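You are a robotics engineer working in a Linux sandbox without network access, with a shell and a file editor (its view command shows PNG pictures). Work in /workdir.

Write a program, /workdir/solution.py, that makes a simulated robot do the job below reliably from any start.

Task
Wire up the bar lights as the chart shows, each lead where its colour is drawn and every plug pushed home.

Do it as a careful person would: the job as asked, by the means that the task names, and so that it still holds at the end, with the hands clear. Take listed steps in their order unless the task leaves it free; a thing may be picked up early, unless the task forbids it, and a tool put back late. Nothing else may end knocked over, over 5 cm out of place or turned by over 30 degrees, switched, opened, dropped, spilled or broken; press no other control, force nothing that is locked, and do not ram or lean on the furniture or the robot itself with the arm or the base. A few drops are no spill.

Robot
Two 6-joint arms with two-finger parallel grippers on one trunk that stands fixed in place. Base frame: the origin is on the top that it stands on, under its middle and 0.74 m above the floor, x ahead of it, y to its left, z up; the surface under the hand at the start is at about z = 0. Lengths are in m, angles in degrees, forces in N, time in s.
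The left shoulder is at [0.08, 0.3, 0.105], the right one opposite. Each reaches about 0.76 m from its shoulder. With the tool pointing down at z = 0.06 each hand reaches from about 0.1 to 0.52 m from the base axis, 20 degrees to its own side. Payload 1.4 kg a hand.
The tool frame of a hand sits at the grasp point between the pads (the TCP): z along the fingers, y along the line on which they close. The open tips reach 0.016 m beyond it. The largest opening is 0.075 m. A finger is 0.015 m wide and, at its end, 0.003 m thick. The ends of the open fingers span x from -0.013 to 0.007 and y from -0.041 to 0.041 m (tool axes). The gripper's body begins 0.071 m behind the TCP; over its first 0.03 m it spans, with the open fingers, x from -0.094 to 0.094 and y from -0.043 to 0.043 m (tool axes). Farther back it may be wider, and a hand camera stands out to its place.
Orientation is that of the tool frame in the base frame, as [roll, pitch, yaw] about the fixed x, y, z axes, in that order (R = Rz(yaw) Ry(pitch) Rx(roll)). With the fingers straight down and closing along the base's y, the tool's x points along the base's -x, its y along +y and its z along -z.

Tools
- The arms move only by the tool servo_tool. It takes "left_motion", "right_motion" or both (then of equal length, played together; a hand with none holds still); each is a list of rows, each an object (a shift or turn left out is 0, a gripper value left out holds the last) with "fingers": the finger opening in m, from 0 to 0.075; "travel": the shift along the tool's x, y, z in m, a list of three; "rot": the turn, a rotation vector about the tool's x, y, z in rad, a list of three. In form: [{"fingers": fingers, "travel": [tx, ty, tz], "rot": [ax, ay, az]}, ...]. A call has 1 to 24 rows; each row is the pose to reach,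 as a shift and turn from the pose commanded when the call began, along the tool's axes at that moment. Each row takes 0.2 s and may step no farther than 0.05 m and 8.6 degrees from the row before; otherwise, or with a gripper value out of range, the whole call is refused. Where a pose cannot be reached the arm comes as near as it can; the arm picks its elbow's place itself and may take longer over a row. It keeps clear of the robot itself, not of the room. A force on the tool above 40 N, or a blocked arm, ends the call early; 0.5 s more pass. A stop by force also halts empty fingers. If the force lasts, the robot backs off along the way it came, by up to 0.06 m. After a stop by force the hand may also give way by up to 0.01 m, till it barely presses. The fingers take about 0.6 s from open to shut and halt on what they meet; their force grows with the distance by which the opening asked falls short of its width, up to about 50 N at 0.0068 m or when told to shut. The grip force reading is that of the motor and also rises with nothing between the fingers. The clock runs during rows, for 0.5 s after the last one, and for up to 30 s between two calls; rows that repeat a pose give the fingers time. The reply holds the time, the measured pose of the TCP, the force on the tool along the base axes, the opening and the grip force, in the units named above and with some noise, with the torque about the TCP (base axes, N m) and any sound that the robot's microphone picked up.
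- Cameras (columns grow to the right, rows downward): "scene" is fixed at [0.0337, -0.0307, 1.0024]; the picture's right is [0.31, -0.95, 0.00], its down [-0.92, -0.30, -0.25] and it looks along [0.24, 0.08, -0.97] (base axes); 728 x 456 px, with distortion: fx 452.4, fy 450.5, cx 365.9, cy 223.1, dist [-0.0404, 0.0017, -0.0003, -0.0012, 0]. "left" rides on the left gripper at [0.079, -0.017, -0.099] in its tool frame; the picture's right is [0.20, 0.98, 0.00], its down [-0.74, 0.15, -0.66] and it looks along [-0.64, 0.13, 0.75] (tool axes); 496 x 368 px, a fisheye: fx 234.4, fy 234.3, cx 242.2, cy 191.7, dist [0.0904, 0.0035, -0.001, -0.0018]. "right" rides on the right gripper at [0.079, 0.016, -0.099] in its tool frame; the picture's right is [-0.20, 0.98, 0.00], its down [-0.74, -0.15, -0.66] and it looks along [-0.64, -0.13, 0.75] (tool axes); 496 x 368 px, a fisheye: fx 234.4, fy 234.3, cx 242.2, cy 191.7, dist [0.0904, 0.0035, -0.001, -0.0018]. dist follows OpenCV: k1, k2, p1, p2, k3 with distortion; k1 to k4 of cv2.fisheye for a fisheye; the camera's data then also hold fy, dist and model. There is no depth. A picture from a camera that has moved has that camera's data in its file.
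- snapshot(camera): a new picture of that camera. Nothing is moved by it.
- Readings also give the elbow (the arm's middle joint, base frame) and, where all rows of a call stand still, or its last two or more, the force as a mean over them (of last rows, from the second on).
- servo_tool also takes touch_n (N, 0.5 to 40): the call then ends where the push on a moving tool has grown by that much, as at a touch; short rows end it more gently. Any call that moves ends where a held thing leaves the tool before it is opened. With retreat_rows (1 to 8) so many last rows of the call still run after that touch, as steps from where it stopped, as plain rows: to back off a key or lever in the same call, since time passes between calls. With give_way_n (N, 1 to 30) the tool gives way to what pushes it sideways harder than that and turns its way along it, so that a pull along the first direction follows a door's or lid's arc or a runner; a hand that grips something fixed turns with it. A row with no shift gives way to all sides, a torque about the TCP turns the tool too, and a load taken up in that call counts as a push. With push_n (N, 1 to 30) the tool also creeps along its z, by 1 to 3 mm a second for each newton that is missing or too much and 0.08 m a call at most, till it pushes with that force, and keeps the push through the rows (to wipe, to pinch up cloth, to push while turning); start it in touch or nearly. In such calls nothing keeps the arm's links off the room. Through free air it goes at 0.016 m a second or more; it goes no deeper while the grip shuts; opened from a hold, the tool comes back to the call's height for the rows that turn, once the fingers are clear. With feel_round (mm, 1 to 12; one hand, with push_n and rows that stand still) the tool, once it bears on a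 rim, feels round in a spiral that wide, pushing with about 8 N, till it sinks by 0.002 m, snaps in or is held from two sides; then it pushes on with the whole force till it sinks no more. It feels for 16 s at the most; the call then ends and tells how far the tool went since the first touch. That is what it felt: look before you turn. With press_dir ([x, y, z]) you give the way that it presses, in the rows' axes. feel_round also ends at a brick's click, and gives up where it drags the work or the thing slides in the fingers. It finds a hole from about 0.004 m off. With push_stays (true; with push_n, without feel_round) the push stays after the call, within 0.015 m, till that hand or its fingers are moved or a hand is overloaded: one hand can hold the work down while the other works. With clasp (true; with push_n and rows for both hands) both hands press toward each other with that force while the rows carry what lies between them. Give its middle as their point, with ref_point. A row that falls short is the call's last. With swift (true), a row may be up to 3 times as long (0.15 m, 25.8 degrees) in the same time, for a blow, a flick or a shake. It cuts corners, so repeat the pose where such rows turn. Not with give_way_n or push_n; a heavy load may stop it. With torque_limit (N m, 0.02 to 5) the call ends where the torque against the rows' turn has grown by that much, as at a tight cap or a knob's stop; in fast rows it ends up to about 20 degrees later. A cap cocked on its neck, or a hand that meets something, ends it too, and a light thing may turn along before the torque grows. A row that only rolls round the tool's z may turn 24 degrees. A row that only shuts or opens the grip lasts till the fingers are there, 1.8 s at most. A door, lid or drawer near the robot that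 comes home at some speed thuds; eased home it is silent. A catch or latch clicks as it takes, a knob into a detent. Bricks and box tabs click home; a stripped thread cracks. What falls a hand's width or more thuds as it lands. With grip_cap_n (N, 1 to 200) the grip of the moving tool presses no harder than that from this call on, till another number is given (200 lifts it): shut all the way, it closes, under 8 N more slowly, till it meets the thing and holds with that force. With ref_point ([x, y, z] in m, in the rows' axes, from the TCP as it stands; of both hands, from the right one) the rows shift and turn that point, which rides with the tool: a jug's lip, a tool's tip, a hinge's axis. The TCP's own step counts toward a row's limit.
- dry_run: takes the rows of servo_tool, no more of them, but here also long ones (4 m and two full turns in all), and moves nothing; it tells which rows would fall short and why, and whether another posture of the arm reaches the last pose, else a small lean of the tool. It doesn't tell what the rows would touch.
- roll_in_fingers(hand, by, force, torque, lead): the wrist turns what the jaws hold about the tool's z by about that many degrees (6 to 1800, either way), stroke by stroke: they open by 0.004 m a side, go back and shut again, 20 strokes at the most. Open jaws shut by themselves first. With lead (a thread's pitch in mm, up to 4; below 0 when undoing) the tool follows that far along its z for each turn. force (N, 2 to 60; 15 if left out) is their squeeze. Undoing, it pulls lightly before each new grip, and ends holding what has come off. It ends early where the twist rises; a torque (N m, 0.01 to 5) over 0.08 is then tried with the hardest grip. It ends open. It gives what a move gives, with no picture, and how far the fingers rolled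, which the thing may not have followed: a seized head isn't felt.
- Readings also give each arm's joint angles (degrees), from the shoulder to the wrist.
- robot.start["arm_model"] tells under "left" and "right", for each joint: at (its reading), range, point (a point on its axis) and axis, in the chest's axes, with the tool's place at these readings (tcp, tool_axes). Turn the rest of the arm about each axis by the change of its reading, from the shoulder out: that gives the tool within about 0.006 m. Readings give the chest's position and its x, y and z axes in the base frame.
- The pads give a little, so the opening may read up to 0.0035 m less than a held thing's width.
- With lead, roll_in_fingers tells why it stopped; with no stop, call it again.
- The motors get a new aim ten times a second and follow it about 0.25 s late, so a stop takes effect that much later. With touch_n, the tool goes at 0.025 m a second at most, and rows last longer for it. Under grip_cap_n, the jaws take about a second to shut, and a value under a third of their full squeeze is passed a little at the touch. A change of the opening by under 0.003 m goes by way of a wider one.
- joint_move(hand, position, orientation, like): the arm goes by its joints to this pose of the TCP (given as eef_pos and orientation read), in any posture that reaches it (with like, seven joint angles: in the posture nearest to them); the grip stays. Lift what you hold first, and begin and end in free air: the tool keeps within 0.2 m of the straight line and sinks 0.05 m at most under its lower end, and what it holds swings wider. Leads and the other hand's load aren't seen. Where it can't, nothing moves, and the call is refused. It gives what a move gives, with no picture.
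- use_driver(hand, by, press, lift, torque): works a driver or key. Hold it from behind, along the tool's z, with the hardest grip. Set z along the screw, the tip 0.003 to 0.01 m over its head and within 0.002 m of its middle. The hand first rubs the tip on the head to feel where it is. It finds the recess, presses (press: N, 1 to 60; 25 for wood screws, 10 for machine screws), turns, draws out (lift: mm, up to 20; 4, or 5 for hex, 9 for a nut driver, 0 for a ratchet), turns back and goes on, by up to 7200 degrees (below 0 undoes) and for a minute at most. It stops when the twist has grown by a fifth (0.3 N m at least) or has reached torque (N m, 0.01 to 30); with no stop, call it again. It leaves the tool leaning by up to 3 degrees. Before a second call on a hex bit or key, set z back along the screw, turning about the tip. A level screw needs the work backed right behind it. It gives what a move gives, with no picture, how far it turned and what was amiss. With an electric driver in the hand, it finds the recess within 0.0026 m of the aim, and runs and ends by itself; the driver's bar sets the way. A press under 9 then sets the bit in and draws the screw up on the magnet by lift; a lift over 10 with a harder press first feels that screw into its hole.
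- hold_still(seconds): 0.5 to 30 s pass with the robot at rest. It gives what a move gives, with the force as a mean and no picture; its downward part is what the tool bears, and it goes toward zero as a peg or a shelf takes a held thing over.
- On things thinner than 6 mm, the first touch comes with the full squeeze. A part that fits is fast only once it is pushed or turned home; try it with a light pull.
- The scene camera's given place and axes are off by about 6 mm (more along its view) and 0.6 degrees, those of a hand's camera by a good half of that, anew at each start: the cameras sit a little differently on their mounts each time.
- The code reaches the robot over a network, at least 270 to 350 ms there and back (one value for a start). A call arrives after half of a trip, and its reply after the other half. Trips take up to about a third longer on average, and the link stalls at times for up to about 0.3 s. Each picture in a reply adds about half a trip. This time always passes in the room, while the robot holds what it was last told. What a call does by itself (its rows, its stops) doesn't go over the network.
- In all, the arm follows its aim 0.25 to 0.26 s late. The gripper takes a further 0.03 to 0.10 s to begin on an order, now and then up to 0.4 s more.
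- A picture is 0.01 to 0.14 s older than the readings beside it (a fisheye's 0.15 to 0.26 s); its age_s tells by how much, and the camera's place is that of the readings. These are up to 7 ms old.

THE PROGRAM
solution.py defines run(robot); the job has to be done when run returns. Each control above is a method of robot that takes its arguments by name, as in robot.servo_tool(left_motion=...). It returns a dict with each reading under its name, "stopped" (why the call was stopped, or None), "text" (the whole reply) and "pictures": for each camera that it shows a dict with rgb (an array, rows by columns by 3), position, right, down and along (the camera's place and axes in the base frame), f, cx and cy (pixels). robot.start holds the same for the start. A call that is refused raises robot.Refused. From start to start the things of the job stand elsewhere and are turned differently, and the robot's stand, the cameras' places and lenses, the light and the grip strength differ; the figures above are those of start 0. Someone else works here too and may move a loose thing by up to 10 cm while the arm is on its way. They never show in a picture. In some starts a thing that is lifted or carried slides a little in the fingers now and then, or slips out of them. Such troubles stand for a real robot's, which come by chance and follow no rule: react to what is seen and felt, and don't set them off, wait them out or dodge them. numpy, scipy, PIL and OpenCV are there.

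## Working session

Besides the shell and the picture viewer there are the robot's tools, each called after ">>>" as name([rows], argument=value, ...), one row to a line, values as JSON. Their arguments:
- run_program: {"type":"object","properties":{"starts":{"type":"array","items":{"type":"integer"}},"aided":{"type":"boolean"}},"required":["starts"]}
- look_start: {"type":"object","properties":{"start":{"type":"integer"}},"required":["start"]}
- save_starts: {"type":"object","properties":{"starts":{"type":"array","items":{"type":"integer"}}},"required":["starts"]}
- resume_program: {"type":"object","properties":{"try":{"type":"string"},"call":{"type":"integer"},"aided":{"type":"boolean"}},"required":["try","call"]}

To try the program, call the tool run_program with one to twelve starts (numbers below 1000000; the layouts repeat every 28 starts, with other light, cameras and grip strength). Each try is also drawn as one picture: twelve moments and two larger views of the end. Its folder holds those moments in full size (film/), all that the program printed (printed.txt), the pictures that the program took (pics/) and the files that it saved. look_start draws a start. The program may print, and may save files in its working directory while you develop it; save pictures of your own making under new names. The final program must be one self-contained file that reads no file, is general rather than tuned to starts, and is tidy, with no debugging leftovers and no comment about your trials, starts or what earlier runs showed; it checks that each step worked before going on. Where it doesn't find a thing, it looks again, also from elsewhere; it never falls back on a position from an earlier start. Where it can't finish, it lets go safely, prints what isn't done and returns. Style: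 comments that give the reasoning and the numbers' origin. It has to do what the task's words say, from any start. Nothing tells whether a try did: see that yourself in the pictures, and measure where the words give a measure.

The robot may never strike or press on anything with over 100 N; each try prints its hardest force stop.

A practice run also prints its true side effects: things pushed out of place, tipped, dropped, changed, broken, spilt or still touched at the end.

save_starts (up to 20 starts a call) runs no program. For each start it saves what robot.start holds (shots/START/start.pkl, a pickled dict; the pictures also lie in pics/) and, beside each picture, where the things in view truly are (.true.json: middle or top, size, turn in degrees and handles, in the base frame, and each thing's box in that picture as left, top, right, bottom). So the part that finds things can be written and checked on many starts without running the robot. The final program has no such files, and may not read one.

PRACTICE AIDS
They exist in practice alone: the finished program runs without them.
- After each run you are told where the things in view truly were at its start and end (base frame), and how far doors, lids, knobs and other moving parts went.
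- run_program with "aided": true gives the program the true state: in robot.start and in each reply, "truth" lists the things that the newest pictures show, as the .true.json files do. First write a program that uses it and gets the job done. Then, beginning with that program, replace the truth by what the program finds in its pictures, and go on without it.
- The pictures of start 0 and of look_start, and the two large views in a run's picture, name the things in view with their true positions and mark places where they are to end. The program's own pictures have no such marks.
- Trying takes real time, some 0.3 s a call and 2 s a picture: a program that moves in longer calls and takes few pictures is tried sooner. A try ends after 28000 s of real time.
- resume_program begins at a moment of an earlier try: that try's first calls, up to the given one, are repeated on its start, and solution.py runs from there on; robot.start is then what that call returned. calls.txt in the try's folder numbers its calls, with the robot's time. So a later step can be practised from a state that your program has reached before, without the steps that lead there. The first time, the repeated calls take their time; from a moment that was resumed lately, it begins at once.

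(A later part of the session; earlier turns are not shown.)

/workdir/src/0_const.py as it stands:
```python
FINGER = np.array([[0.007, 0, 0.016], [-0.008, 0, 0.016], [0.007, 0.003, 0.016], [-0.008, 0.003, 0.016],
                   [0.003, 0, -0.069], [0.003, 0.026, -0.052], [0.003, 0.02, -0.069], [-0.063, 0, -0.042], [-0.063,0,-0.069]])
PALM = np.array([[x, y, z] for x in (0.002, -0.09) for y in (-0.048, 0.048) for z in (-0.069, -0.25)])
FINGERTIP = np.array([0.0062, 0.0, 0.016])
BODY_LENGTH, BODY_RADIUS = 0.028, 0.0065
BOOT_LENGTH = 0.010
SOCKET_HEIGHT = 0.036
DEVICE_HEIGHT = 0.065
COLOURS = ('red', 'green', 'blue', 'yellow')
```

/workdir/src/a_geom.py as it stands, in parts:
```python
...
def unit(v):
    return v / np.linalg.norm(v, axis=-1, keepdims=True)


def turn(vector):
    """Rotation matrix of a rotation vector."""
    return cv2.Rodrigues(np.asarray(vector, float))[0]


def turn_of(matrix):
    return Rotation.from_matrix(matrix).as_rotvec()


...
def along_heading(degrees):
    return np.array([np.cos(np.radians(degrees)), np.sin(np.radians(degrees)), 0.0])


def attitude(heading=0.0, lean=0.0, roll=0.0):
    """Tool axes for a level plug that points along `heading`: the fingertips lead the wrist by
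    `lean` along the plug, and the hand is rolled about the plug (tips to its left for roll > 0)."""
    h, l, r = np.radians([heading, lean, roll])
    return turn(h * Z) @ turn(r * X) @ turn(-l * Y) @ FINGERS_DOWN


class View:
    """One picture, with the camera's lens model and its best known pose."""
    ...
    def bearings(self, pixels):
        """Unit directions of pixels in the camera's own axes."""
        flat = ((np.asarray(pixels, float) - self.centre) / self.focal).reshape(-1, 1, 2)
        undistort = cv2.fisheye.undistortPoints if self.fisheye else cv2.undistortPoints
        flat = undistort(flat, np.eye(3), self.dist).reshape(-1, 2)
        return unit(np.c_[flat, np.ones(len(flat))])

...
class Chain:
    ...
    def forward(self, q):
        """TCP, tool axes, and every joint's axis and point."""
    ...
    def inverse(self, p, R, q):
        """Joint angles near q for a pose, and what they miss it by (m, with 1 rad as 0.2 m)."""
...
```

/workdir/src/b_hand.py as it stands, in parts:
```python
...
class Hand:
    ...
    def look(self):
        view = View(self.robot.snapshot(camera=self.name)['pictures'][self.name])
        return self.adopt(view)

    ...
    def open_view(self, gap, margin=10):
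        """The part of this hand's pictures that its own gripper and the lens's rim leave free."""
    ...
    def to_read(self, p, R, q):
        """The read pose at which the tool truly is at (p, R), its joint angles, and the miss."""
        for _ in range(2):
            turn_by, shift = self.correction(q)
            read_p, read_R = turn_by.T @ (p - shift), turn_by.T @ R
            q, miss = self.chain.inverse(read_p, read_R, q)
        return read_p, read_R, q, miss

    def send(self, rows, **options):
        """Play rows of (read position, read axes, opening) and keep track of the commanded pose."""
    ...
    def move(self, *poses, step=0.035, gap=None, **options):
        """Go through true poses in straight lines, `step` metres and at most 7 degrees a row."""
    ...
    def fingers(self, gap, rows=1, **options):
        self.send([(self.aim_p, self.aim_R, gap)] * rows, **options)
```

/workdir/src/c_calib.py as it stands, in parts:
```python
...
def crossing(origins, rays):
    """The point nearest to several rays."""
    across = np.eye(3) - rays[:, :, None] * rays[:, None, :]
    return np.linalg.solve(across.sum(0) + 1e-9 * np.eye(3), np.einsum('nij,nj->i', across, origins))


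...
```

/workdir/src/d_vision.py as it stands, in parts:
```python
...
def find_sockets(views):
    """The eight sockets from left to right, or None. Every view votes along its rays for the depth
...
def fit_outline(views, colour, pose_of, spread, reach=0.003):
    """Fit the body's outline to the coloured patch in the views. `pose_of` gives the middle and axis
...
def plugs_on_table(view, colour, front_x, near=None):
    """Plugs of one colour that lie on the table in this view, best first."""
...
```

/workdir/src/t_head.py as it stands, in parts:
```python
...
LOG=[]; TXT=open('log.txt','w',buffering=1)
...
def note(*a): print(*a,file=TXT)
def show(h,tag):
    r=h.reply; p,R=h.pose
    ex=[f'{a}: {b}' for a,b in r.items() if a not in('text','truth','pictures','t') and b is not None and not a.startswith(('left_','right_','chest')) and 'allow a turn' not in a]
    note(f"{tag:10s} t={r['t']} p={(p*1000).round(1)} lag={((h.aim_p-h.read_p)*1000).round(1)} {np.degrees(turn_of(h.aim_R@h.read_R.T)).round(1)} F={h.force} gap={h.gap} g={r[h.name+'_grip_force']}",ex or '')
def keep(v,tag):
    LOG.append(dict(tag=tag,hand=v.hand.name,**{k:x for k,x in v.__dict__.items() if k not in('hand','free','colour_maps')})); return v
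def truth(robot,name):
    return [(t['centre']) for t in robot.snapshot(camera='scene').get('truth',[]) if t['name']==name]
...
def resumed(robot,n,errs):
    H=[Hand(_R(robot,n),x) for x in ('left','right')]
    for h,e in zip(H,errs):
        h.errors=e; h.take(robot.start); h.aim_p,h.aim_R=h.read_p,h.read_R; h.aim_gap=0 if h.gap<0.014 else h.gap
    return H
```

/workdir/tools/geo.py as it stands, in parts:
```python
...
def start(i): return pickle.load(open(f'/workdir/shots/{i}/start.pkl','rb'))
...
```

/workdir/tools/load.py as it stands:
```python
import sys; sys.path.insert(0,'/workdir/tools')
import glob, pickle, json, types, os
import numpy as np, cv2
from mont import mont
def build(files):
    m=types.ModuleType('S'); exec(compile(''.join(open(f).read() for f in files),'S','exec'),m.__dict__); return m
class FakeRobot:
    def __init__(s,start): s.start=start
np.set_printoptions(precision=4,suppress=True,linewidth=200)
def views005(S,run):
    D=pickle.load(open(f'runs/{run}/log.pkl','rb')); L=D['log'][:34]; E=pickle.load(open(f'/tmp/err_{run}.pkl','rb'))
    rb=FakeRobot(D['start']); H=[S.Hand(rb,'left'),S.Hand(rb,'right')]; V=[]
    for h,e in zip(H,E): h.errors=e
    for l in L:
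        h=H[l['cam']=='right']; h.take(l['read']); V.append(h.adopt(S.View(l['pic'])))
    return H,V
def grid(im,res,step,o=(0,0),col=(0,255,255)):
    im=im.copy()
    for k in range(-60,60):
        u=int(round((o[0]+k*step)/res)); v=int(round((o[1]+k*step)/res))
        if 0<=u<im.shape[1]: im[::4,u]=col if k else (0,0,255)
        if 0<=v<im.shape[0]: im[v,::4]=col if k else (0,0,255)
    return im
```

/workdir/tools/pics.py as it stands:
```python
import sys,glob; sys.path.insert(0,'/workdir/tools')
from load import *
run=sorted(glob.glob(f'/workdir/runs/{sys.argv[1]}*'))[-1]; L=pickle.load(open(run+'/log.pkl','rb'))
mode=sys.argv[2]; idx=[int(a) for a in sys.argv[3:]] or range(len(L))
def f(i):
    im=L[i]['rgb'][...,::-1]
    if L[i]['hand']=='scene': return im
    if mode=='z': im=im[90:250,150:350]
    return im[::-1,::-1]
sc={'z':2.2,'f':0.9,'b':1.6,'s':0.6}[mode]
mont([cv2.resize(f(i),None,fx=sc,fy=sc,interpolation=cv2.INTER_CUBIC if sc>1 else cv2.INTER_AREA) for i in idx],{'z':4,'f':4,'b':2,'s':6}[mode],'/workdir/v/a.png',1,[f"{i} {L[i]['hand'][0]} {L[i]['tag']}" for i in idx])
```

```bash
cd /workdir; cat runs/007_start0/log.txt | cut -c1-220; echo ------; cat runs/008_start0/log.txt | cut -c1-420; python3 tools/pics.py 008 b
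```

```text
over       t=3.9 p=[277.8  62.1  98.7] lag=[ 2.2 -2.5  1.3] [-0.5 -0.1 -0.3] F=[-1.5  1.6 -1. ] gap=0.0349 g=0.1 
pre        t=5.1 p=[279.6  37.3  49.3] lag=[-1.4 -0.1 -2.5] [ 0.3  0.4 -0. ] F=[-3.6  2.5 -1.3] gap=0.0349 g=0.1 
[(array([0.2797, 0.0205, 0.0065]), -76.717229207843, 0.9668864607810974)]
z0.008     t=7.1 p=[277.2  33.3  26.8] lag=[-0.7  0.4 -2.1] [0.3 0.3 0.4] F=[ 2.2 -0.8  0.7] gap=0.0349 g=0.0 
     tip [278.1277  29.7626  10.0726]
z0.004     t=8.2 p=[277.2  33.6  22.3] lag=[-0.5  0.1 -1.5] [0.3 0.3 0.4] F=[ 0.7 -1.2  2.4] gap=0.0349 g=0.0 
     tip [278.0424  30.0904   5.5354]
z0.002     t=9.2 p=[276.8  33.6  20.7] lag=[-0.2  0.1 -1.9] [0.2 0.2 0.4] F=[-1.6  3.   1. ] gap=0.0349 g=0.0 
     tip [277.6785  30.1223   3.9166]
z0         t=10.2 p=[277.3  33.1  19.8] lag=[-0.7  0.6 -3. ] [0.2 0.2 0.4] F=[ 4.1 -1.9  2.4] gap=0.0349 g=0.1 
     tip [278.1495  29.6072   3.022 ]
z-0.002    t=11.3 p=[277.7  33.4  19.7] lag=[-1.1  0.2 -4.9] [0.3 0.3 0.3] F=[0.5 0.2 4.1] gap=0.0349 g=0.2 
     tip [278.5856  29.8966   2.9275]
z-0.004    t=12.4 p=[277.8  33.6  19.6] lag=[-1.2  0.  -6.9] [0.3 0.3 0.3] F=[0.2 1.5 5.9] gap=0.0349 g=0.7 
     tip [278.6782  30.0971   2.8216]
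z-0.006    t=13.4 p=[277.7  33.4  19.5] lag=[-1.1  0.2 -8.8] [0.3 0.3 0.3] F=[-0.9  2.7  8. ] gap=0.0349 g=0.9 
     tip [278.5811  29.9186   2.7346]
z-0.008    t=14.5 p=[277.4  33.1  19.4] lag=[ -0.8   0.5 -10.7] [0.4 0.1 0.3] F=[-0.5  3.2  9.1] gap=0.0349 g=0.4 
     tip [278.2222  29.5682   2.6466]
back       t=15.5 p=[277.5  33.3  19.7] lag=[-0.9  0.3 -3.9] [0.4 0.1 0.3] F=[0.  2.  3.6] gap=0.0349 g=1.0 
shut       t=17.3 p=[277.4  33.7  19.4] lag=[-0.8 -0.1 -3.6] [ 0.3  0.  -0.1] F=[-0.7  0.3  2.1] gap=0.0115 g=49.7 
held [-0.2251  0.4845 -0.4562] [0.6261 0.1519] 0.5
lift       t=19.5 p=[277.8  34.5  65.6] lag=[-0.2 -0.8  3.9] [-0.5 -0.4 -0. ] F=[-0.1  0.3 -2.5] gap=0.0115 g=50.5 
held [ 0.4125  1.2999 -0.5169] [1.7768 0.5108] 0.625
front      t=23.1 p=[378.9  55.2  74.5] lag=[ 1.5 -0.3  1. ] [-0.3 -0.   0.4] F=[-1.6  2.7 -1.9] gap=0.0116 g=50.4 
held [-0.3946 -0.5964  0.0841] [-2.3788  0.0591] 0.625
axis [ 1.     -0.0083  0.0051]
ring None
near       t=25.3 p=[401.7  57.2  49.4] lag=[ 2.1 -1.7 -0.4] [-0.2  0.1 -0.1] F=[-1.5  1.5  0.3] gap=0.0116 g=49.8 
  err [ 2.0807 -1.7671 -0.377 ]
fix        t=26.3 p=[403.6  55.1  48.6] lag=[ 2.3 -1.4  0.1] [-0.2  0.1 -0.1] F=[-1.9  1.9 -1.1] gap=0.0116 g=49.8 
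  err [0.1846 0.3094 0.4784]
fix        t=27.3 p=[404.7  55.7  48.9] lag=[ 1.3 -1.6  0.2] [-0.2  0.1 -0.1] F=[-2.2  2.1 -2. ] gap=0.0116 g=49.8 
  err [-0.9209 -0.2969  0.1841]
fix        t=28.4 p=[404.3  55.3  48.8] lag=[ 0.7 -1.5  0.5] [-0.2  0.1 -0.1] F=[-1.5  0.8  0.3] gap=0.0116 g=50.0 
  err [-0.6019  0.1128  0.2938]
fix        t=29.4 p=[403.9  54.7  48.7] lag=[ 0.5 -0.8  0.9] [-0.2  0.1 -0. ] F=[ 0.5  0.7 -0.6] gap=0.0116 g=49.7 
  err [-0.1916  0.7968  0.3937]
fix        t=30.4 p=[403.8  54.7  48.7] lag=[ 0.4 -0.   1.3] [-0.2  0.1 -0. ] F=[-0.7 -0.3 -0.9] gap=0.0116 g=50.2 
  err [-0.0943  0.7616  0.3753]
fix        t=31.4 p=[403.8  54.7  48.7] lag=[0.3 0.7 1.7] [-0.2  0.1 -0. ] F=[ 0.9 -0.2  0.3] gap=0.0115 g=50.1 
  err [-0.0943  0.7616  0.3753]
fix        t=32.5 p=[404.3  55.8  49.2] lag=[-0.2  0.4  1.6] [-0.2  0.2 -0.1] F=[ 4.3 -4.4 -0.4] gap=0.0115 g=50.5 
  err [-0.5482 -0.4013 -0.2027]
fix        t=33.5 p=[404.1  55.7  49. ] lag=[-0.6  0.1  1.6] [-0.2  0.1 -0.1] F=[ 1.2 -0.9  0.3] gap=0.0115 g=50.2 
  err [-0.3877 -0.3266  0.0939]
fix        t=34.5 p=[403.7  55.3  49.1] lag=[-0.6  0.2  1.6] [-0.2  0.1 -0. ] F=[ 1.3 -1.9 -0.2] gap=0.0115 g=50.1 
  err [-0.001   0.2025 -0.0157]
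fix        t=35.6 p=[403.8  55.5  49. ] lag=[-0.7  0.2  1.6] [-0.2  0.1 -0. ] F=[ 0.3 -0.7 -0.4] gap=0.0115 g=50.2 
push       t=37.2 p=[404.4  56.1  48.8] lag=[ 0.7 -0.4  1.7] [-0.2  0.1 -0.1] F=[-4.1  2.4 -1.4] gap=0.0115 g=50.3 
      tip-S [-5.3035  0.6979 -0.2103]
push       t=38.2 p=[405.7  56.5  49.5] lag=[ 1.5 -0.8  1.1] [-0.2  0.2 -0.1] F=[-0.9  1.1 -0.9] gap=0.0115 g=49.6 
      tip-S [-4.0408  1.1186  0.4869]
push       t=39.4 p=[407.9  56.2  50.9] lag=[ 1.3 -0.5 -0.3] [-0.   0.3 -0.1] F=[-3.7  3.9 -2.2] gap=0.0115 g=50.0 
      tip-S [-1.7908  0.7665  1.9427]
push       t=40.5 p=[409.6  56.3  50.8] lag=[ 1.6 -0.6 -0.3] [-0.   0.3 -0.1] F=[-4.3  5.3 -1. ] gap=0.0115 g=50.3 
      tip-S [-0.08    0.9144  1.925 ]
push       t=41.5 p=[411.3  56.8  50.6] lag=[ 1.9 -1.1 -0.1] [-0.1  0.3 -0.2] F=[-3.8  2.8  0.3] gap=0.0115 g=49.9 
      tip-S [1.6093 1.4713 1.6831]
push       t=42.6 p=[412.6  56.6  49.2] lag=[ 2.6 -0.9  1.3] [-0.2  0.2 -0.1] F=[-1.4  1.2 -0.5] gap=0.0115 g=49.4 
      tip-S [2.9215 1.2298 0.1793]
push       t=43.6 p=[413.6  56.9  49.9] lag=[ 3.7 -1.2  0.5] [-0.4 -0.1 -0.1] F=[-4.3  2.9 -0.3] gap=0.0115 g=50.2 
      tip-S [3.7755 1.6038 0.6918]
push       t=44.6 p=[414.5  57.2  49.8] lag=[ 4.7 -1.5  0.5] [-0.4 -0.2 -0. ] F=[-2.5  1.1 -0.7] gap=0.0115 g=49.4 
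      tip-S [4.7409 1.8349 0.5918]
push       t=45.7 p=[414.8  57.2  50.1] lag=[ 6.5 -1.5  0.2] [-0.6 -0.6  0.1] F=[-4.5  2.1  1.5] gap=0.0115 g=50.1 
      tip-S [4.9212 1.7395 0.5777]
push       t=46.8 p=[415.3  57.   50.2] lag=[ 8.  -1.3  0. ] [-0.6 -1.   0.4] F=[-5.4  1.4  0.9] gap=0.0115 g=49.7 
      tip-S [5.3605 1.3962 0.4415]
push       t=47.9 p=[415.8  57.2  50.4] lag=[ 9.6 -1.5 -0.2] [-0.6 -1.3  0.5] F=[-4.8  1.   1.3] gap=0.0115 g=49.8 
      tip-S [5.7217 1.5178 0.3939]
push       t=48.9 p=[415.9  57.4  50.7] lag=[11.5 -1.7 -0.6] [-0.8 -1.6  0.6] F=[-5.1  2.   1.9] gap=0.0115 g=50.0 
      tip-S [5.7548 1.6628 0.5177]
push       t=49.9 p=[416.4  57.6  50.9] lag=[13.  -1.9 -0.8] [-0.8 -1.9  0.7] F=[-5.6  2.7  0.6] gap=0.0115 g=49.9 
      tip-S [6.2153 1.7699 0.4902]
push       t=51.0 p=[418.9  57.6  50.7] lag=[12.5 -1.9 -0.6] [-0.7 -1.8  0.7] F=[-9.1  6.7  1.1] gap=0.0115 g=49.6 
      tip-S [8.7419 1.8027 0.3315]
held [ 0.421   0.7791 -0.1942] [-4.0757  0.1398] 0.625
[[0.239, 0.005, 0.007], [0.431, 0.056, 0.041]]
open       t=54.0 p=[417.7  56.8  50.8] lag=[ 1.2  0.8 -0.1] [ 0.1 -0.   0.3] F=[-0.5  1.3 -0.3] gap=0.0295 g=0.0 
[[0.239, 0.005, 0.007], [0.431, 0.057, 0.039]]
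------
start      t=35.6 p=[403.7  55.4  48.8] lag=[0. 0. 0.] [0. 0. 0.] F=[ 0.9 -0.7 -0.3] gap=0.0114 g=49.8 ["arm_model: {'left': {'at': [0.38, 26.06, 0.0, 73.61, 82.48, 89.72, 0.39], 'range': [[-148.0, 173.0], [-88.0, 118.0], [0.0, 0.0], [2.0, 175.0], [-88.0, 88.0], [2.0, 178.0], [-118.0, 118.0]], 'point': [[0.06, 0.3, -0.0409], [0.08, 0.2998, 0.0], [0.08, 0.2998, 0.0], [0.196, 0.2991, 0.2372], [0.4476, 0.2974, 0.2552], 
push10     t=55.1 p=[425.2  56.8  53.4] lag=[0. 0. 0.] [0. 0. 0.] F=[-19.7   7.2   3.3] gap=0.0115 g=49.5 ['the left tool went since the first touch: [0.004, -0.0001, 0.0028]']
[[0.238, 0.005, 0.007], [0.434, 0.057, 0.043]]
push15     t=58.9 p=[426.3  57.   54.3] lag=[0. 0. 0.] [0. 0. 0.] F=[-15.9   3.8   7.2] gap=0.0115 g=50.0 
[[0.238, 0.005, 0.007], [0.434, 0.057, 0.043]]
push20     t=62.7 p=[428.6  57.3  54.7] lag=[0. 0. 0.] [0. 0. 0.] F=[-20.    3.5   7.6] gap=0.0115 g=50.5 
[[0.238, 0.005, 0.007], [0.434, 0.057, 0.043]]
push30     t=66.5 p=[430.3  57.1  58.9] lag=[0. 0. 0.] [0. 0. 0.] F=[-35.5   9.5   1.4] gap=0.0115 g=50.1 
[[0.238, 0.005, 0.007], [0.43, 0.058, 0.046]]
open       t=69.2 p=[413.6  53.8  62.3] lag=[0. 0. 0.] [0. 0. 0.] F=[ 3.8 -2.   0.4] gap=0.0296 g=0.1 ['stopped: stopped in row 1 (left hand): the arm was blocked (hand on something outside); the commanded pose is now the measured one', 'stops so far: 1', 'stopped in row 1 (left hand): the arm was blocked (hand on something outside); the commanded pose is now the measured one']
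[[0.238, 0.004, 0.007], [0.429, 0.056, 0.038]]
```

View /workdir/start0/pics/000_scene.png

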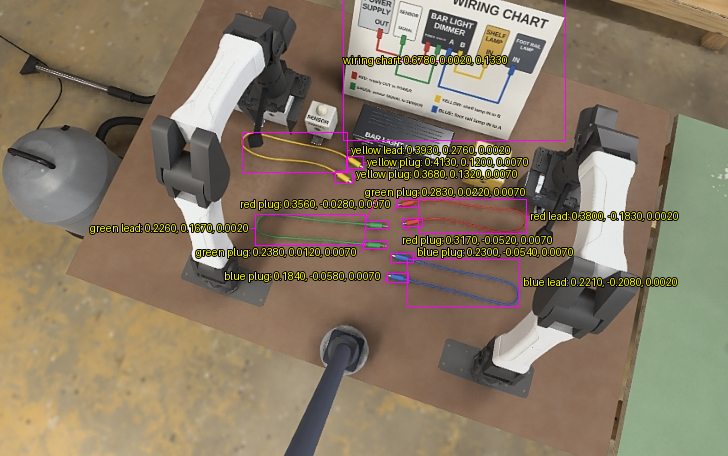

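View /workdir/v/a.png

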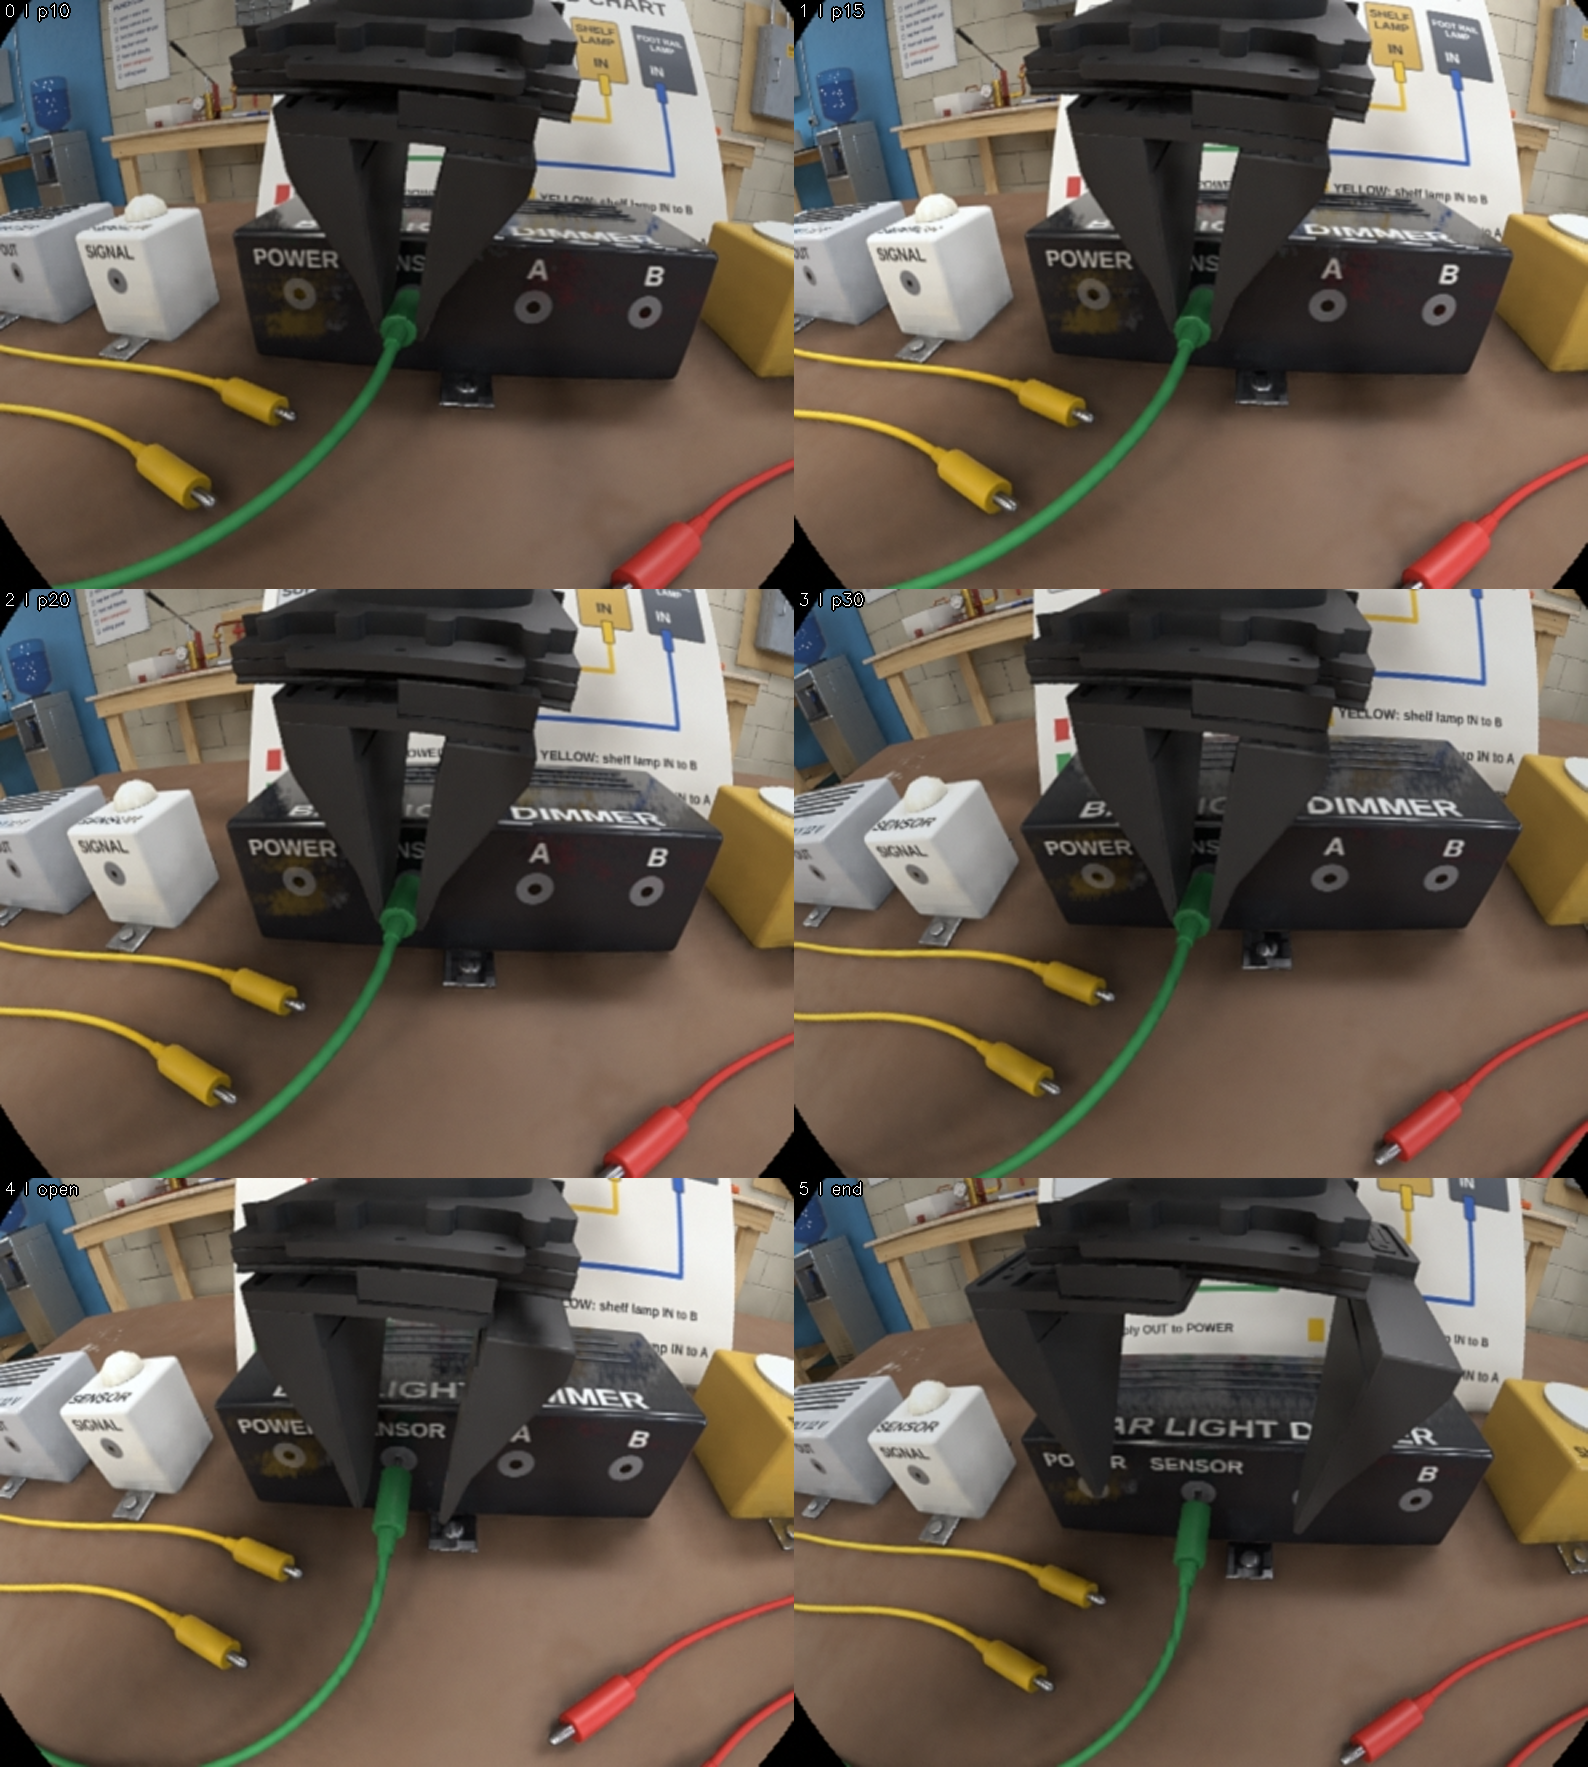

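```bash
cd /workdir; cat > tools/pnp.py <<'EOF'
import sys; sys.path.insert(0,'/workdir/tools')
from load import *
from scipy.optimize import least_squares
S=build(['src/a_geom.py','src/0_const.py','src/b_hand.py','src/c_calib.py','src/d_vision.py'])
def fromlog(l,H):
    v=S.View.__new__(S.View); v.__dict__.update(l); v.hand=H[l['hand']=='right']; return v
sift=cv2.SIFT_create(2000,contrastThreshold=0.01)
def feats(v):
    k,w=sift.detectAndCompute(cv2.cvtColor(v.rgb,cv2.COLOR_RGB2GRAY),v.hand.open_view(v.gap).astype(np.uint8))
    return v.bearings(np.array([a.pt for a in k])-0.25),w
def makemap(V):
    F=[feats(v) for v in V]; bf=cv2.BFMatcher(); P=[];W=[]
    for i,v in enumerate(V):
        obs={}
        for j,u in enumerate(V):
            if i==j or np.linalg.norm(u.p-v.p)<0.03: continue
            for m,n in bf.knnMatch(F[i][1],F[j][1],k=2):
                if m.distance<0.7*n.distance:
                    a=v.R@F[i][0][m.queryIdx]; b=u.R@F[j][0][m.trainIdx]; nn=S.unit(np.cross(u.p-v.p,a))
                    if abs(nn@b)<0.005: obs.setdefault(m.queryIdx,[(v.p,a)]).append((u.p,b))
        for k,o in obs.items():
            if len(o)<4: continue
            O,D=map(np.array,zip(*o)); p=S.crossing(O,D)
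            if np.linalg.norm(S.unit(p-O)-D,axis=1).max()<0.006: P.append(p); W.append(F[i][1][k])
    return np.array(P),np.array(W)
def locate(v,M):
    r,w=feats(v); bf=cv2.BFMatcher(); A=[];B=[]
    for ms in bf.knnMatch(w,M[1],k=1):
        m=ms[0]
        if m.distance<220 and np.linalg.norm(S.unit(M[0][m.trainIdx]-v.p)-v.R@r[m.queryIdx])<0.3: A.append(r[m.queryIdx]);B.append(M[0][m.trainIdx])
    A=np.array(A);B=np.array(B); x=np.zeros(6)
    def f(x): return ((S.unit(B-v.p-x[:3])-A@(S.turn(x[3:])@v.R).T)*234).ravel()
    for s in (10,3,1,0.5): x=least_squares(f,x,loss='cauchy',f_scale=s).x
    n=(np.linalg.norm(f(x).reshape(-1,3),axis=1)<1).sum()
    dR=S.turn(x[3:]); tp=v.p+x[:3]+dR@(v.tool_p-v.p)
    return tp,dR@v.tool_R,x,n
def getmap(run):
    H,V=views005(S,run)
    f=f'/tmp/map_{run}.pkl'
    if not os.path.exists(f): pickle.dump(makemap(V),open(f,'wb'))
    return H,pickle.load(open(f,'rb'))
def lean(R): return np.degrees(np.arctan2(R[0,2],-R[2,2]))
if __name__=='__main__':
    H,M=getmap('005_start0'); print(len(M[0]))
    for run in sys.argv[1:]:
        for l in pickle.load(open(sorted(glob.glob(f'runs/{run}*'))[-1]+'/log.pkl','rb')):
            v=fromlog(l,H)
            try: tp,R,x,n=locate(v,M)
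            except Exception as e: print(l['tag'],'fail'); continue
            print(f"{l['tag']:8s} model {(v.tool_p*1000).round(1)} lean {lean(v.tool_R):.1f} | seen-model {((tp-v.tool_p)*1000).round(1)} {np.degrees(x[3:]).round(1)} lean {lean(R):.1f} n={n}")
EOF
time python3 tools/pnp.py 007 008; python3 -c "
import json,glob
for f in glob.glob('/workdir/shots/0/**/*scene*.true.json',recursive=True):
    for t in json.load(open(f)): print(t)
"; python3 -c "
import pickle; s=pickle.load(open('/workdir/shots/0/start.pkl','rb')); print(s['arm_model']['left'])"
```

```text
4270
pre      model [277.7  37.   49.6] lean 8.5 | seen-model [ 3.6  1.3 -1.8] [ 0.5 -0.3  0.2] lean 8.8 n=80
down     model [276.5  33.6  19.7] lean 8.3 | seen-model [ 5.   1.2 -2.2] [ 0.4 -0.3  0.2] lean 8.6 n=60
shut     model [276.4  33.7  19.8] lean 8.4 | seen-model [ 3.5  2.2 -1.9] [ 0.6 -0.2  0.2] lean 8.6 n=52
lift     model [276.9  34.7  65.5] lean 8.0 | seen-model [ 3.5  0.7 -2.3] [ 0.6 -0.4  0.2] lean 8.4 n=97
front    model [378.9  55.   74.2] lean 33.0 | seen-model [-0.5 -0.9 -0. ] [ 0.1  0.1 -0.2] lean 32.9 n=142
near     model [403.8  55.7  49. ] lean 33.1 | seen-model [-0.1 -0.8 -0.7] [ 0.1  0.1 -0. ] lean 33.0 n=108
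in       model [418.7  57.6  50.7] lean 31.2 | seen-model [-0.9 -1.2 -0.2] [ 0.   0.2 -0.2] lean 31.0 n=106
open     model [417.6  56.6  50.9] lean 31.2 | seen-model [ 0.5 -0.2 -0.6] [0.1 0.1 0. ] lean 31.1 n=91
end      model [390.3  54.9 117.8] lean 6.9 | seen-model [ 0.7 -0.1 -0. ] [-0.  -0.   0.1] lean 6.9 n=72
p10      model [424.9  56.8  53.5] lean 23.1 | seen-model [-2.  -0.3 -0.2] [ 0.2  0.4 -0.4] lean 22.7 n=89
p15      model [426.5  56.8  54.2] lean 20.6 | seen-model [-2.5 -0.2 -0.2] [ 0.2  0.6 -0.5] lean 20.1 n=93
p20      model [428.8  57.1  54.8] lean 15.4 | seen-model [-3.5 -0.2  0.1] [ 0.1  0.7 -0.5] lean 14.7 n=70
p30      model [430.8  57.1  58.9] lean 5.2 | seen-model [-6.1  0.3  0. ] [ 0.1  1.2 -0.6] lean 4.1 n=50
open     model [423.9  49.5  59.8] lean 4.0 | seen-model [-2.7  0.6 -0.4] [-0.1  0.9 -0. ] lean 3.1 n=36
end      model [424.7  51.2  75.8] lean 5.3 | seen-model [ 1.2  0.8 -0.7] [-0.   0.2  0.1] lean 5.1 n=47
time_s
things
{'at': [0.38, 26.06, 0.0, 73.61, 82.48, 89.72, 0.39], 'range': [[-148.0, 173.0], [-88.0, 118.0], [0.0, 0.0], [2.0, 175.0], [-88.0, 88.0], [2.0, 178.0], [-118.0, 118.0]], 'point': [[0.06, 0.3, -0.0409], [0.08, 0.2998, 0.0], [0.08, 0.2998, 0.0], [0.196, 0.2991, 0.2372], [0.4476, 0.2974, 0.2552], [0.4843, 0.2972, 0.1797], [0.4435, 0.2973, 0.1459]], 'axis': [[0.0, 0.0, -1.0], [0.0066, 1.0, 0.0], [0.0, 0.0, 0.0], [0.0066, 1.0, 0.0], [0.0066, 1.0, 0.0], [0.9993, -0.0066, -0.0376], [0.0377, 0.0046, 0.9993]], 'slides': [False, False, False, False, False, False, False], 'tcp': [0.3946, 0.2967, 0.0167], 'tool_axes': [[-0.9993, -0.0001, 0.0377], [-0.0003, 1.0, -0.0046], [-0.0377, -0.0046, -0.9993]]}
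real	0m20.379s
user	0m33.882s
sys	0m0.781s
```

```bash
cd /workdir; cat > src/t3.py <<'EOF'
KP=np.array([80,80,80,10,10,10.])
def loaded(h,p,R,point,F):
    rp,rR,q,_=h.to_read(p,R,h.q)
    _,_,axes,pts=h.chain.forward(q)
    tau=np.cross(axes,point-pts)@F
    p0,R0,_,_=h.chain.forward(q); p1,R1,_,_=h.chain.forward(q+tau/KP)
    return p1,R1
def joints(h):
    qc,_=h.chain.inverse(h.aim_p,h.aim_R,h.q); qr,_=h.chain.inverse(h.read_p,h.read_R,h.q)
    p,_,axes,pts=h.chain.forward(qr); M=np.array(h.reply[h.name+'_moment'])
    tau=-(np.cross(axes,p-pts)@h.force+axes@M)
    note('      dq',np.degrees(qc-qr).round(2),'tau',tau.round(2))
def run(robot):
  try:
    h=resumed(robot,0,pickle.load(open('/tmp/err_005_start0.pkl','rb')))[0]; show(h,'start')
    S=np.array([0.4508,0.056,0.0366]); p,R=h.pose; tip=R.T@(S-[0.006,0,0]-p); R=attitude(0,33)
    for d,F in [(-0.002,0),(0.002,0),(0.006,0),(0.010,0),(0.014,0),(0.014,2),(0.014,4),(0.014,6),(0.014,8),(0.014,10),(0.014,13),(0.014,16),(0.014,20),(0.014,15),(0.014,10),(0.014,5),(0.014,0)]:
        a,B=loaded(h,S+[d,0,0]-R@tip,R,S,F*X)
        ok=h.send([(a,B,0)]*2); show(h,f'{d} {F}'); joints(h); p,Rr=h.pose
        note('      tip-S',((p+Rr@tip-S)*1000).round(1),'turn',np.degrees(turn_of(Rr@R.T)).round(1),truth(robot,'green plug')[1:])
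        if F==20: keep(h.look(),'in')
    h.fingers(0.03); show(h,'open'); keep(h.look(),'open')
    p,R=h.pose; h.move((p+[-0.01,0,0.06],R),(np.array([0.42,0.056,0.11]),attitude(0,-5)),gap=0.03); h.fingers(0.075); keep(h.look(),'end'); note(truth(robot,'green plug'))
  finally:
    pickle.dump(LOG,open('log.pkl','wb'))
EOF
cat > tools/mk.sh <<'EOF'
#!/bin/bash
cd /workdir; cat src/a_geom.py src/0_const.py src/b_hand.py src/c_calib.py src/d_vision.py src/t_head.py src/$1.py > solution.py
EOF
chmod +x tools/mk.sh; tools/mk.sh t3
```

```text
(no output)
```

>>> resume_program(try="007_start0", call=30, aided=true)

```text
start 0: the program ran to its end; ended at 72 s after 41 calls; force stops 0; side effects: none; picture: runs/009_start0/film.png
truly, at the start (base frame, m): red lead middle [0.38, -0.183, 0.002]; red plug middle [0.317, -0.052, 0.007], turned -176.0 degrees; red plug middle [0.356, -0.028, 0.007], turned 95.0 degrees; green lead middle [0.226, 0.167, 0.002]; green plug middle [0.238, 0.012, 0.007], turned -180.0 degrees; green plug middle [0.283, 0.022, 0.007], turned 18.0 degrees; yellow lead middle [0.393, 0.276, 0.002]; yellow plug middle [0.368, 0.132, 0.007], turned 150.0 degrees; yellow plug middle [0.413, 0.12, 0.007], turned 112.0 degrees; blue lead middle [0.221, -0.208, 0.002]; blue plug middle [0.184, -0.058, 0.007], turned 177.0 degrees; blue plug middle [0.23, -0.054, 0.007], turned 12.0 degrees; wiring chart middle [0.678, 0.002, 0.133], turned -89.0 degrees
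truly, at the end (base frame, m): red lead middle [0.38, -0.183, 0.002]; red plug middle [0.317, -0.052, 0.007], turned -176.0 degrees; red plug middle [0.356, -0.028, 0.007], turned 95.0 degrees; green lead middle [0.277, 0.144, 0.009]; green plug middle [0.239, 0.005, 0.007], turned -161.0 degrees; green plug middle [0.438, 0.056, 0.04], turned 96.0 degrees; yellow lead middle [0.393, 0.276, 0.002]; yellow plug middle [0.368, 0.132, 0.007], turned 150.0 degrees; yellow plug middle [0.413, 0.12, 0.007], turned 112.0 degrees; blue lead middle [0.221, -0.208, 0.002]; blue plug middle [0.184, -0.058, 0.007], turned 177.0 degrees; blue plug middle [0.23, -0.054, 0.007], turned 12.0 degrees; wiring chart middle [0.678, 0.002, 0.133], turned -89.0 degrees
```

```bash
cd /workdir; cat runs/009*/log.txt | cut -c1-230; python3 tools/pics.py 009 z
```

```text
start      t=35.6 p=[403.7  55.4  48.8] lag=[0. 0. 0.] [0. 0. 0.] F=[ 0.9 -0.7 -0.3] gap=0.0114 g=49.8 ["arm_model: {'left': {'at': [0.38, 26.06, 0.0, 73.61, 82.48, 89.72, 0.39], 'range': [[-148.0, 173.0], [-88.0, 118.0], [0.0, 0.
-0.002 0   t=36.9 p=[405.3  55.9  49.4] lag=[ 2.4 -0.5 -0.5] [-0.1  0.2 -0.1] F=[-2.   1.1 -2.2] gap=0.0114 g=49.7 
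      dq [-0.25  0.48 -0.58  0.06 -0.31 -0.25] tau [-0.08 -0.99 -1.33 -0.64  0.08  0.03]
      tip-S [-4.4  0.6  0.7] turn [ 0.1 -0.2  0.1] [[0.418, 0.055, 0.039]]
0.002 0    t=38.7 p=[409.   56.1  50.7] lag=[ 2.7 -0.7 -1.8] [-0.   0.3 -0.1] F=[-2.2  1.8 -0.3] gap=0.0114 g=49.9 
      dq [-0.25  0.73 -0.65 -0.   -0.33 -0.29] tau [ 0.12 -0.27 -0.94 -0.66 -0.03  0.06]
      tip-S [-0.6  0.8  2.1] turn [ 0.  -0.3  0.1] [[0.422, 0.055, 0.041]]
0.006 0    t=40.4 p=[412.8  57.1  49.9] lag=[ 2.8 -1.7 -1.1] [-0.2  0.1 -0.1] F=[-2.7  0.9 -1.3] gap=0.0114 g=49.8 
      dq [-0.17  0.64 -0.65 -0.15 -0.32 -0.2 ] tau [-0.3  -0.56 -1.09 -0.58  0.17 -0.03]
      tip-S [3.2 1.8 1.2] turn [ 0.2 -0.1  0.1] [[0.426, 0.056, 0.04]]
0.01 0     t=42.2 p=[414.2  57.2  50.4] lag=[ 5.5 -1.8 -1.5] [-0.3 -0.5  0.1] F=[-3.6  0.9  0.1] gap=0.0114 g=50.0 
      dq [-0.24  0.78 -0.56 -0.87  0.04 -0.22] tau [-0.49 -0.11 -0.94 -0.73  0.13 -0.  ]
      tip-S [4.4 1.7 1.2] turn [ 0.3  0.5 -0.1] [[0.427, 0.056, 0.04]]
0.014 0    t=43.9 p=[415.   57.1  50.3] lag=[ 8.7 -1.8 -1.6] [-0.6 -1.1  0.2] F=[-3.8  1.6  0.6] gap=0.0114 g=50.2 
      dq [-0.45  0.83 -0.44 -1.73  0.11 -0.34] tau [-0.3   0.13 -0.9  -0.77  0.02  0.03]
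      tip-S [5.1 1.7 0.7] turn [ 0.6  1.1 -0.2] [[0.428, 0.056, 0.04]]
0.014 2    t=45.6 p=[416.2  57.1  50.5] lag=[19.  -3.4  4.3] [-1.4 -3.6  1.1] F=[-5.7  2.   0.5] gap=0.0114 g=50.0 
      dq [-0.73  0.69 -0.75 -3.69  1.12 -0.21] tau [-0.59 -0.08 -1.52 -1.25  0.18  0.03]
      tip-S [6.4 1.7 1. ] turn [ 0.5  0.9 -0.2] [[0.428, 0.056, 0.04]]
0.014 4    t=47.4 p=[420.   57.2  50.4] lag=[26.6 -4.6 10.8] [-2.2 -5.7  1.6] F=[-5.3  1.6  0.4] gap=0.0114 g=50.3 
      dq [-0.9   0.24 -0.71 -5.49  1.86 -0.27] tau [-0.62 -0.08 -1.38 -1.12  0.21 -0.  ]
      tip-S [10.3  2.   1.3] turn [0.5 0.4 0.2] [[0.432, 0.056, 0.04]]
0.014 6    t=49.2 p=[420.9  57.1  50.5] lag=[36.8 -5.5 17.7] [-2.9 -8.3  2.6] F=[-10.7   2.9  -1.9] gap=0.0114 g=49.9 
      dq [-1.16  0.14 -1.07 -7.42  3.06 -0.02] tau [-1.46 -1.35 -3.63 -2.47  0.6   0.07]
      tip-S [11.2  1.8  1.4] turn [0.4 0.3 0. ] [[0.432, 0.056, 0.04]]
0.014 8    t=50.9 p=[421.7  57.3  50.8] lag=[46.8 -6.3 24.7] [ -3.7 -10.7   3.4] F=[-8.9  1.2 -0.7] gap=0.0114 g=50.3 
      dq [-1.48  0.07 -1.39 -9.51  3.98 -0.11] tau [-1.67 -0.81 -2.62 -1.92  0.67  0.04]
      tip-S [12.   2.2  1.9] turn [0.4 0.1 0.3] [[0.433, 0.056, 0.04]]
0.014 10   t=52.6 p=[422.7  57.1  50.6] lag=[56.5 -6.5 32.8] [ -4.5 -13.2   4.4] F=[-12.3   2.5  -1.2] gap=0.0114 g=50.1 
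      dq [ -1.77  -0.12  -1.67 -11.52   5.09  -0.08] tau [-2.04 -1.21 -3.81 -2.75  0.82  0.12]
      tip-S [13.1  2.   1.8] turn [0.3 0.  0.3] [[0.433, 0.056, 0.04]]
0.014 13   t=54.4 p=[426.   57.2  50.7] lag=[68.6 -6.4 45.3] [ -5.4 -16.7   5.7] F=[-12.    1.1  -2.7] gap=0.0114 g=50.5 
      dq [ -2.06  -0.41  -2.12 -14.17   6.6   -0.12] tau [-2.47 -2.   -4.18 -2.82  1.1   0.1 ]
      tip-S [16.4  2.2  2.2] turn [ 0.  -0.5  0.6] [[0.436, 0.056, 0.04]]
0.014 16   t=56.1 p=[428.6  57.3  50.9] lag=[80.6 -5.7 58.5] [ -6.4 -20.    7.2] F=[-14.6   0.   -0.9] gap=0.0114 g=50.8 ['heard: snap']
      dq [ -2.41  -0.54  -2.74 -16.77   8.14  -0.11] tau [-3.48 -1.18 -3.89 -2.87  1.41 -0.02]
      tip-S [19.1  2.5  2.8] turn [-0.2 -0.9  0.9] [[0.438, 0.056, 0.04]]
0.014 20   t=57.8 p=[429.7  57.6  51. ] lag=[97.9 -3.8 77.5] [ -8.1 -25.1   9.4] F=[-19.3   0.1  -2.5] gap=0.0114 g=50.0 
      dq [ -3.02  -0.81  -3.29 -21.11  10.22  -0.15] tau [-4.53 -2.04 -5.51 -3.83  1.88 -0.08]
      tip-S [20.3  2.9  2.9] turn [-0.2 -1.   1.1] [[0.438, 0.056, 0.04]]
0.014 15   t=60.0 p=[428.1  57.   50.7] lag=[76.3 -5.8 54.1] [ -5.9 -18.8   6.7] F=[-9.4 -3.3  3.8] gap=0.0114 g=50.0 
      dq [ -2.27  -0.42  -2.73 -15.55   7.66  -0.14] tau [-3.56  1.07 -0.66 -1.2   1.42 -0.1 ]
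      tip-S [18.6  2.1  2.6] turn [-0.3 -0.9  0.8] [[0.438, 0.056, 0.04]]
0.014 10   t=61.8 p=[427.1  57.2  50.4] lag=[52.1 -6.5 33.1] [ -3.9 -12.4   4.2] F=[-7.6 -2.2  2.3] gap=0.0114 g=50.1 
      dq [ -1.42  -0.17  -1.95 -10.22   5.08  -0.  ] tau [-2.61  0.54 -0.84 -1.07  0.9  -0.07]
      tip-S [17.6  2.2  2.1] turn [-0.2 -0.7  0.6] [[0.438, 0.056, 0.04]]
0.014 5    t=63.6 p=[426.1  57.1  50. ] lag=[26.  -4.9 14.7] [-1.9 -6.2  2. ] F=[-1.9 -1.3 -0.1] gap=0.0114 g=50.3 
      dq [-0.55  0.02 -1.08 -4.94  2.65  0.15] tau [-0.89 -0.23 -0.4  -0.32  0.38 -0.06]
      tip-S [16.5  1.8  1.5] turn [-0.2 -0.4  0.3] [[0.438, 0.056, 0.04]]
0.014 0    t=65.3 p=[424.   55.8  49.6] lag=[-0.4 -0.3 -0.8] [0.1 0.3 0.1] F=[0.8 0.5 0.1] gap=0.0114 g=49.8 
      dq [ 0.05  0.24 -0.26  0.34 -0.    0.15] tau [ 0.35 -0.08 -0.01 -0.06 -0.13  0.1 ]
      tip-S [14.4  0.3  1. ] turn [-0.1 -0.3 -0.1] [[0.438, 0.056, 0.04]]
open       t=67.1 p=[423.   56.4  49.7] lag=[ 0.7 -0.9 -0.9] [ 0.1 -0.1  0.1] F=[-0.2  0.4 -0.7] gap=0.0297 g=0.1 
[[0.239, 0.005, 0.007], [0.438, 0.056, 0.04]]
```

```bash
cd /workdir; cat > /tmp/a.py <<'EOF'
import sys; sys.path.insert(0,'/workdir/tools')
from pnp import *
for run in ('005_start0','005_start1'):
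    H,V=views005(S,run)
    T=json.load(open(glob.glob(f'shots/{run[-1]}/**/*scene*.true.json',recursive=True)[0]))['things']
    print(run); print(S.find_sockets(V)*1000)
    for t in T:
        if 'plug' not in t['name']: continue
        c=np.array(t['centre']); col=t['name'].split()[0]; vs=[];ps=[]
        for v in V:
            if np.linalg.norm(v.p-c)>0.3: continue
            P=S.plugs_on_table(v,col,0.45,c); P=[p for p in P if np.linalg.norm(p.centre-c)<0.012]
            if P: vs.append(v); ps.append(P[0])
        if len(vs)<3: print(col,len(vs)); continue
        p=max(ps,key=lambda p:p.score)
        d,sh=S.fit_outline(vs,col,lambda d:(p.centre+d[:3],S.along_heading(p.heading+d[3])),[.005,.005,.005,10])
        print(col,len(vs),c*1000,((p.centre+d[:3]-c*[1,1,0]-[0,0,.0065])*1000).round(1),round(p.heading+d[3]),round(sh,2))
EOF
python3 /tmp/a.py
```

```text
005_start0
[[ 448.938   339.9482   38.1317]
 [ 449.3181  225.2443   37.6931]
 [ 450.8304  108.2669   36.7073]
 [ 451.212    55.9941   36.5526]
 [ 451.1561    3.8767   36.7891]
 [ 451.1593  -48.3823   36.7163]
 [ 449.8178 -175.5467   37.6522]
 [ 449.252  -300.3619   38.6027]]
red 7 [317. -52.   7.] [-1.2  0.2 -0.7] 121 0.59
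red 15 [356. -28.   7.] [-0.1 -0.1 -1.2] 121 0.61
green 4 [238.  12.   7.] [-1.5  1.6  1.6] -77 0.61
green 4 [283.  22.   7.] [-1.7  2.1  0.1] -77 0.63
yellow 11 [368. 132.   7.] [-1.4  1.1 -0.5] -105 0.5
yellow 5 [413. 120.   7.] [-3.5  1.5 -0.7] -104 0.31
blue 2
blue 4 [230. -54.   7.] [-0.9 -0.5  2.1] 95 0.63
005_start1
[[ 449.897   241.1326   37.086 ]
 [ 450.792   126.1884   36.9938]
 [ 451.6294    8.6115   37.0752]
 [ 451.8165  -43.6539   36.8572]
 [ 451.4327  -96.0367   37.0937]
 [ 450.9541 -148.3168   37.5024]
 [ 450.7175 -275.8242   38.0668]
 [ 450.1407 -400.5969   38.1864]]
red 14 [ 395. -209.    7.] [-0.1 -0.6 -1.1] 108 0.63
red 13 [ 438. -194.    7.] [-0.1 -1.1 -1.3] 108 0.62
green 4 [237.  31.   7.] [0.4 2.7 1.1] -123 0.41
green 4 [274.  10.   7.] [0.6 2.7 0.1] -124 0.44
yellow 2
yellow 1
blue 1
blue 2
```

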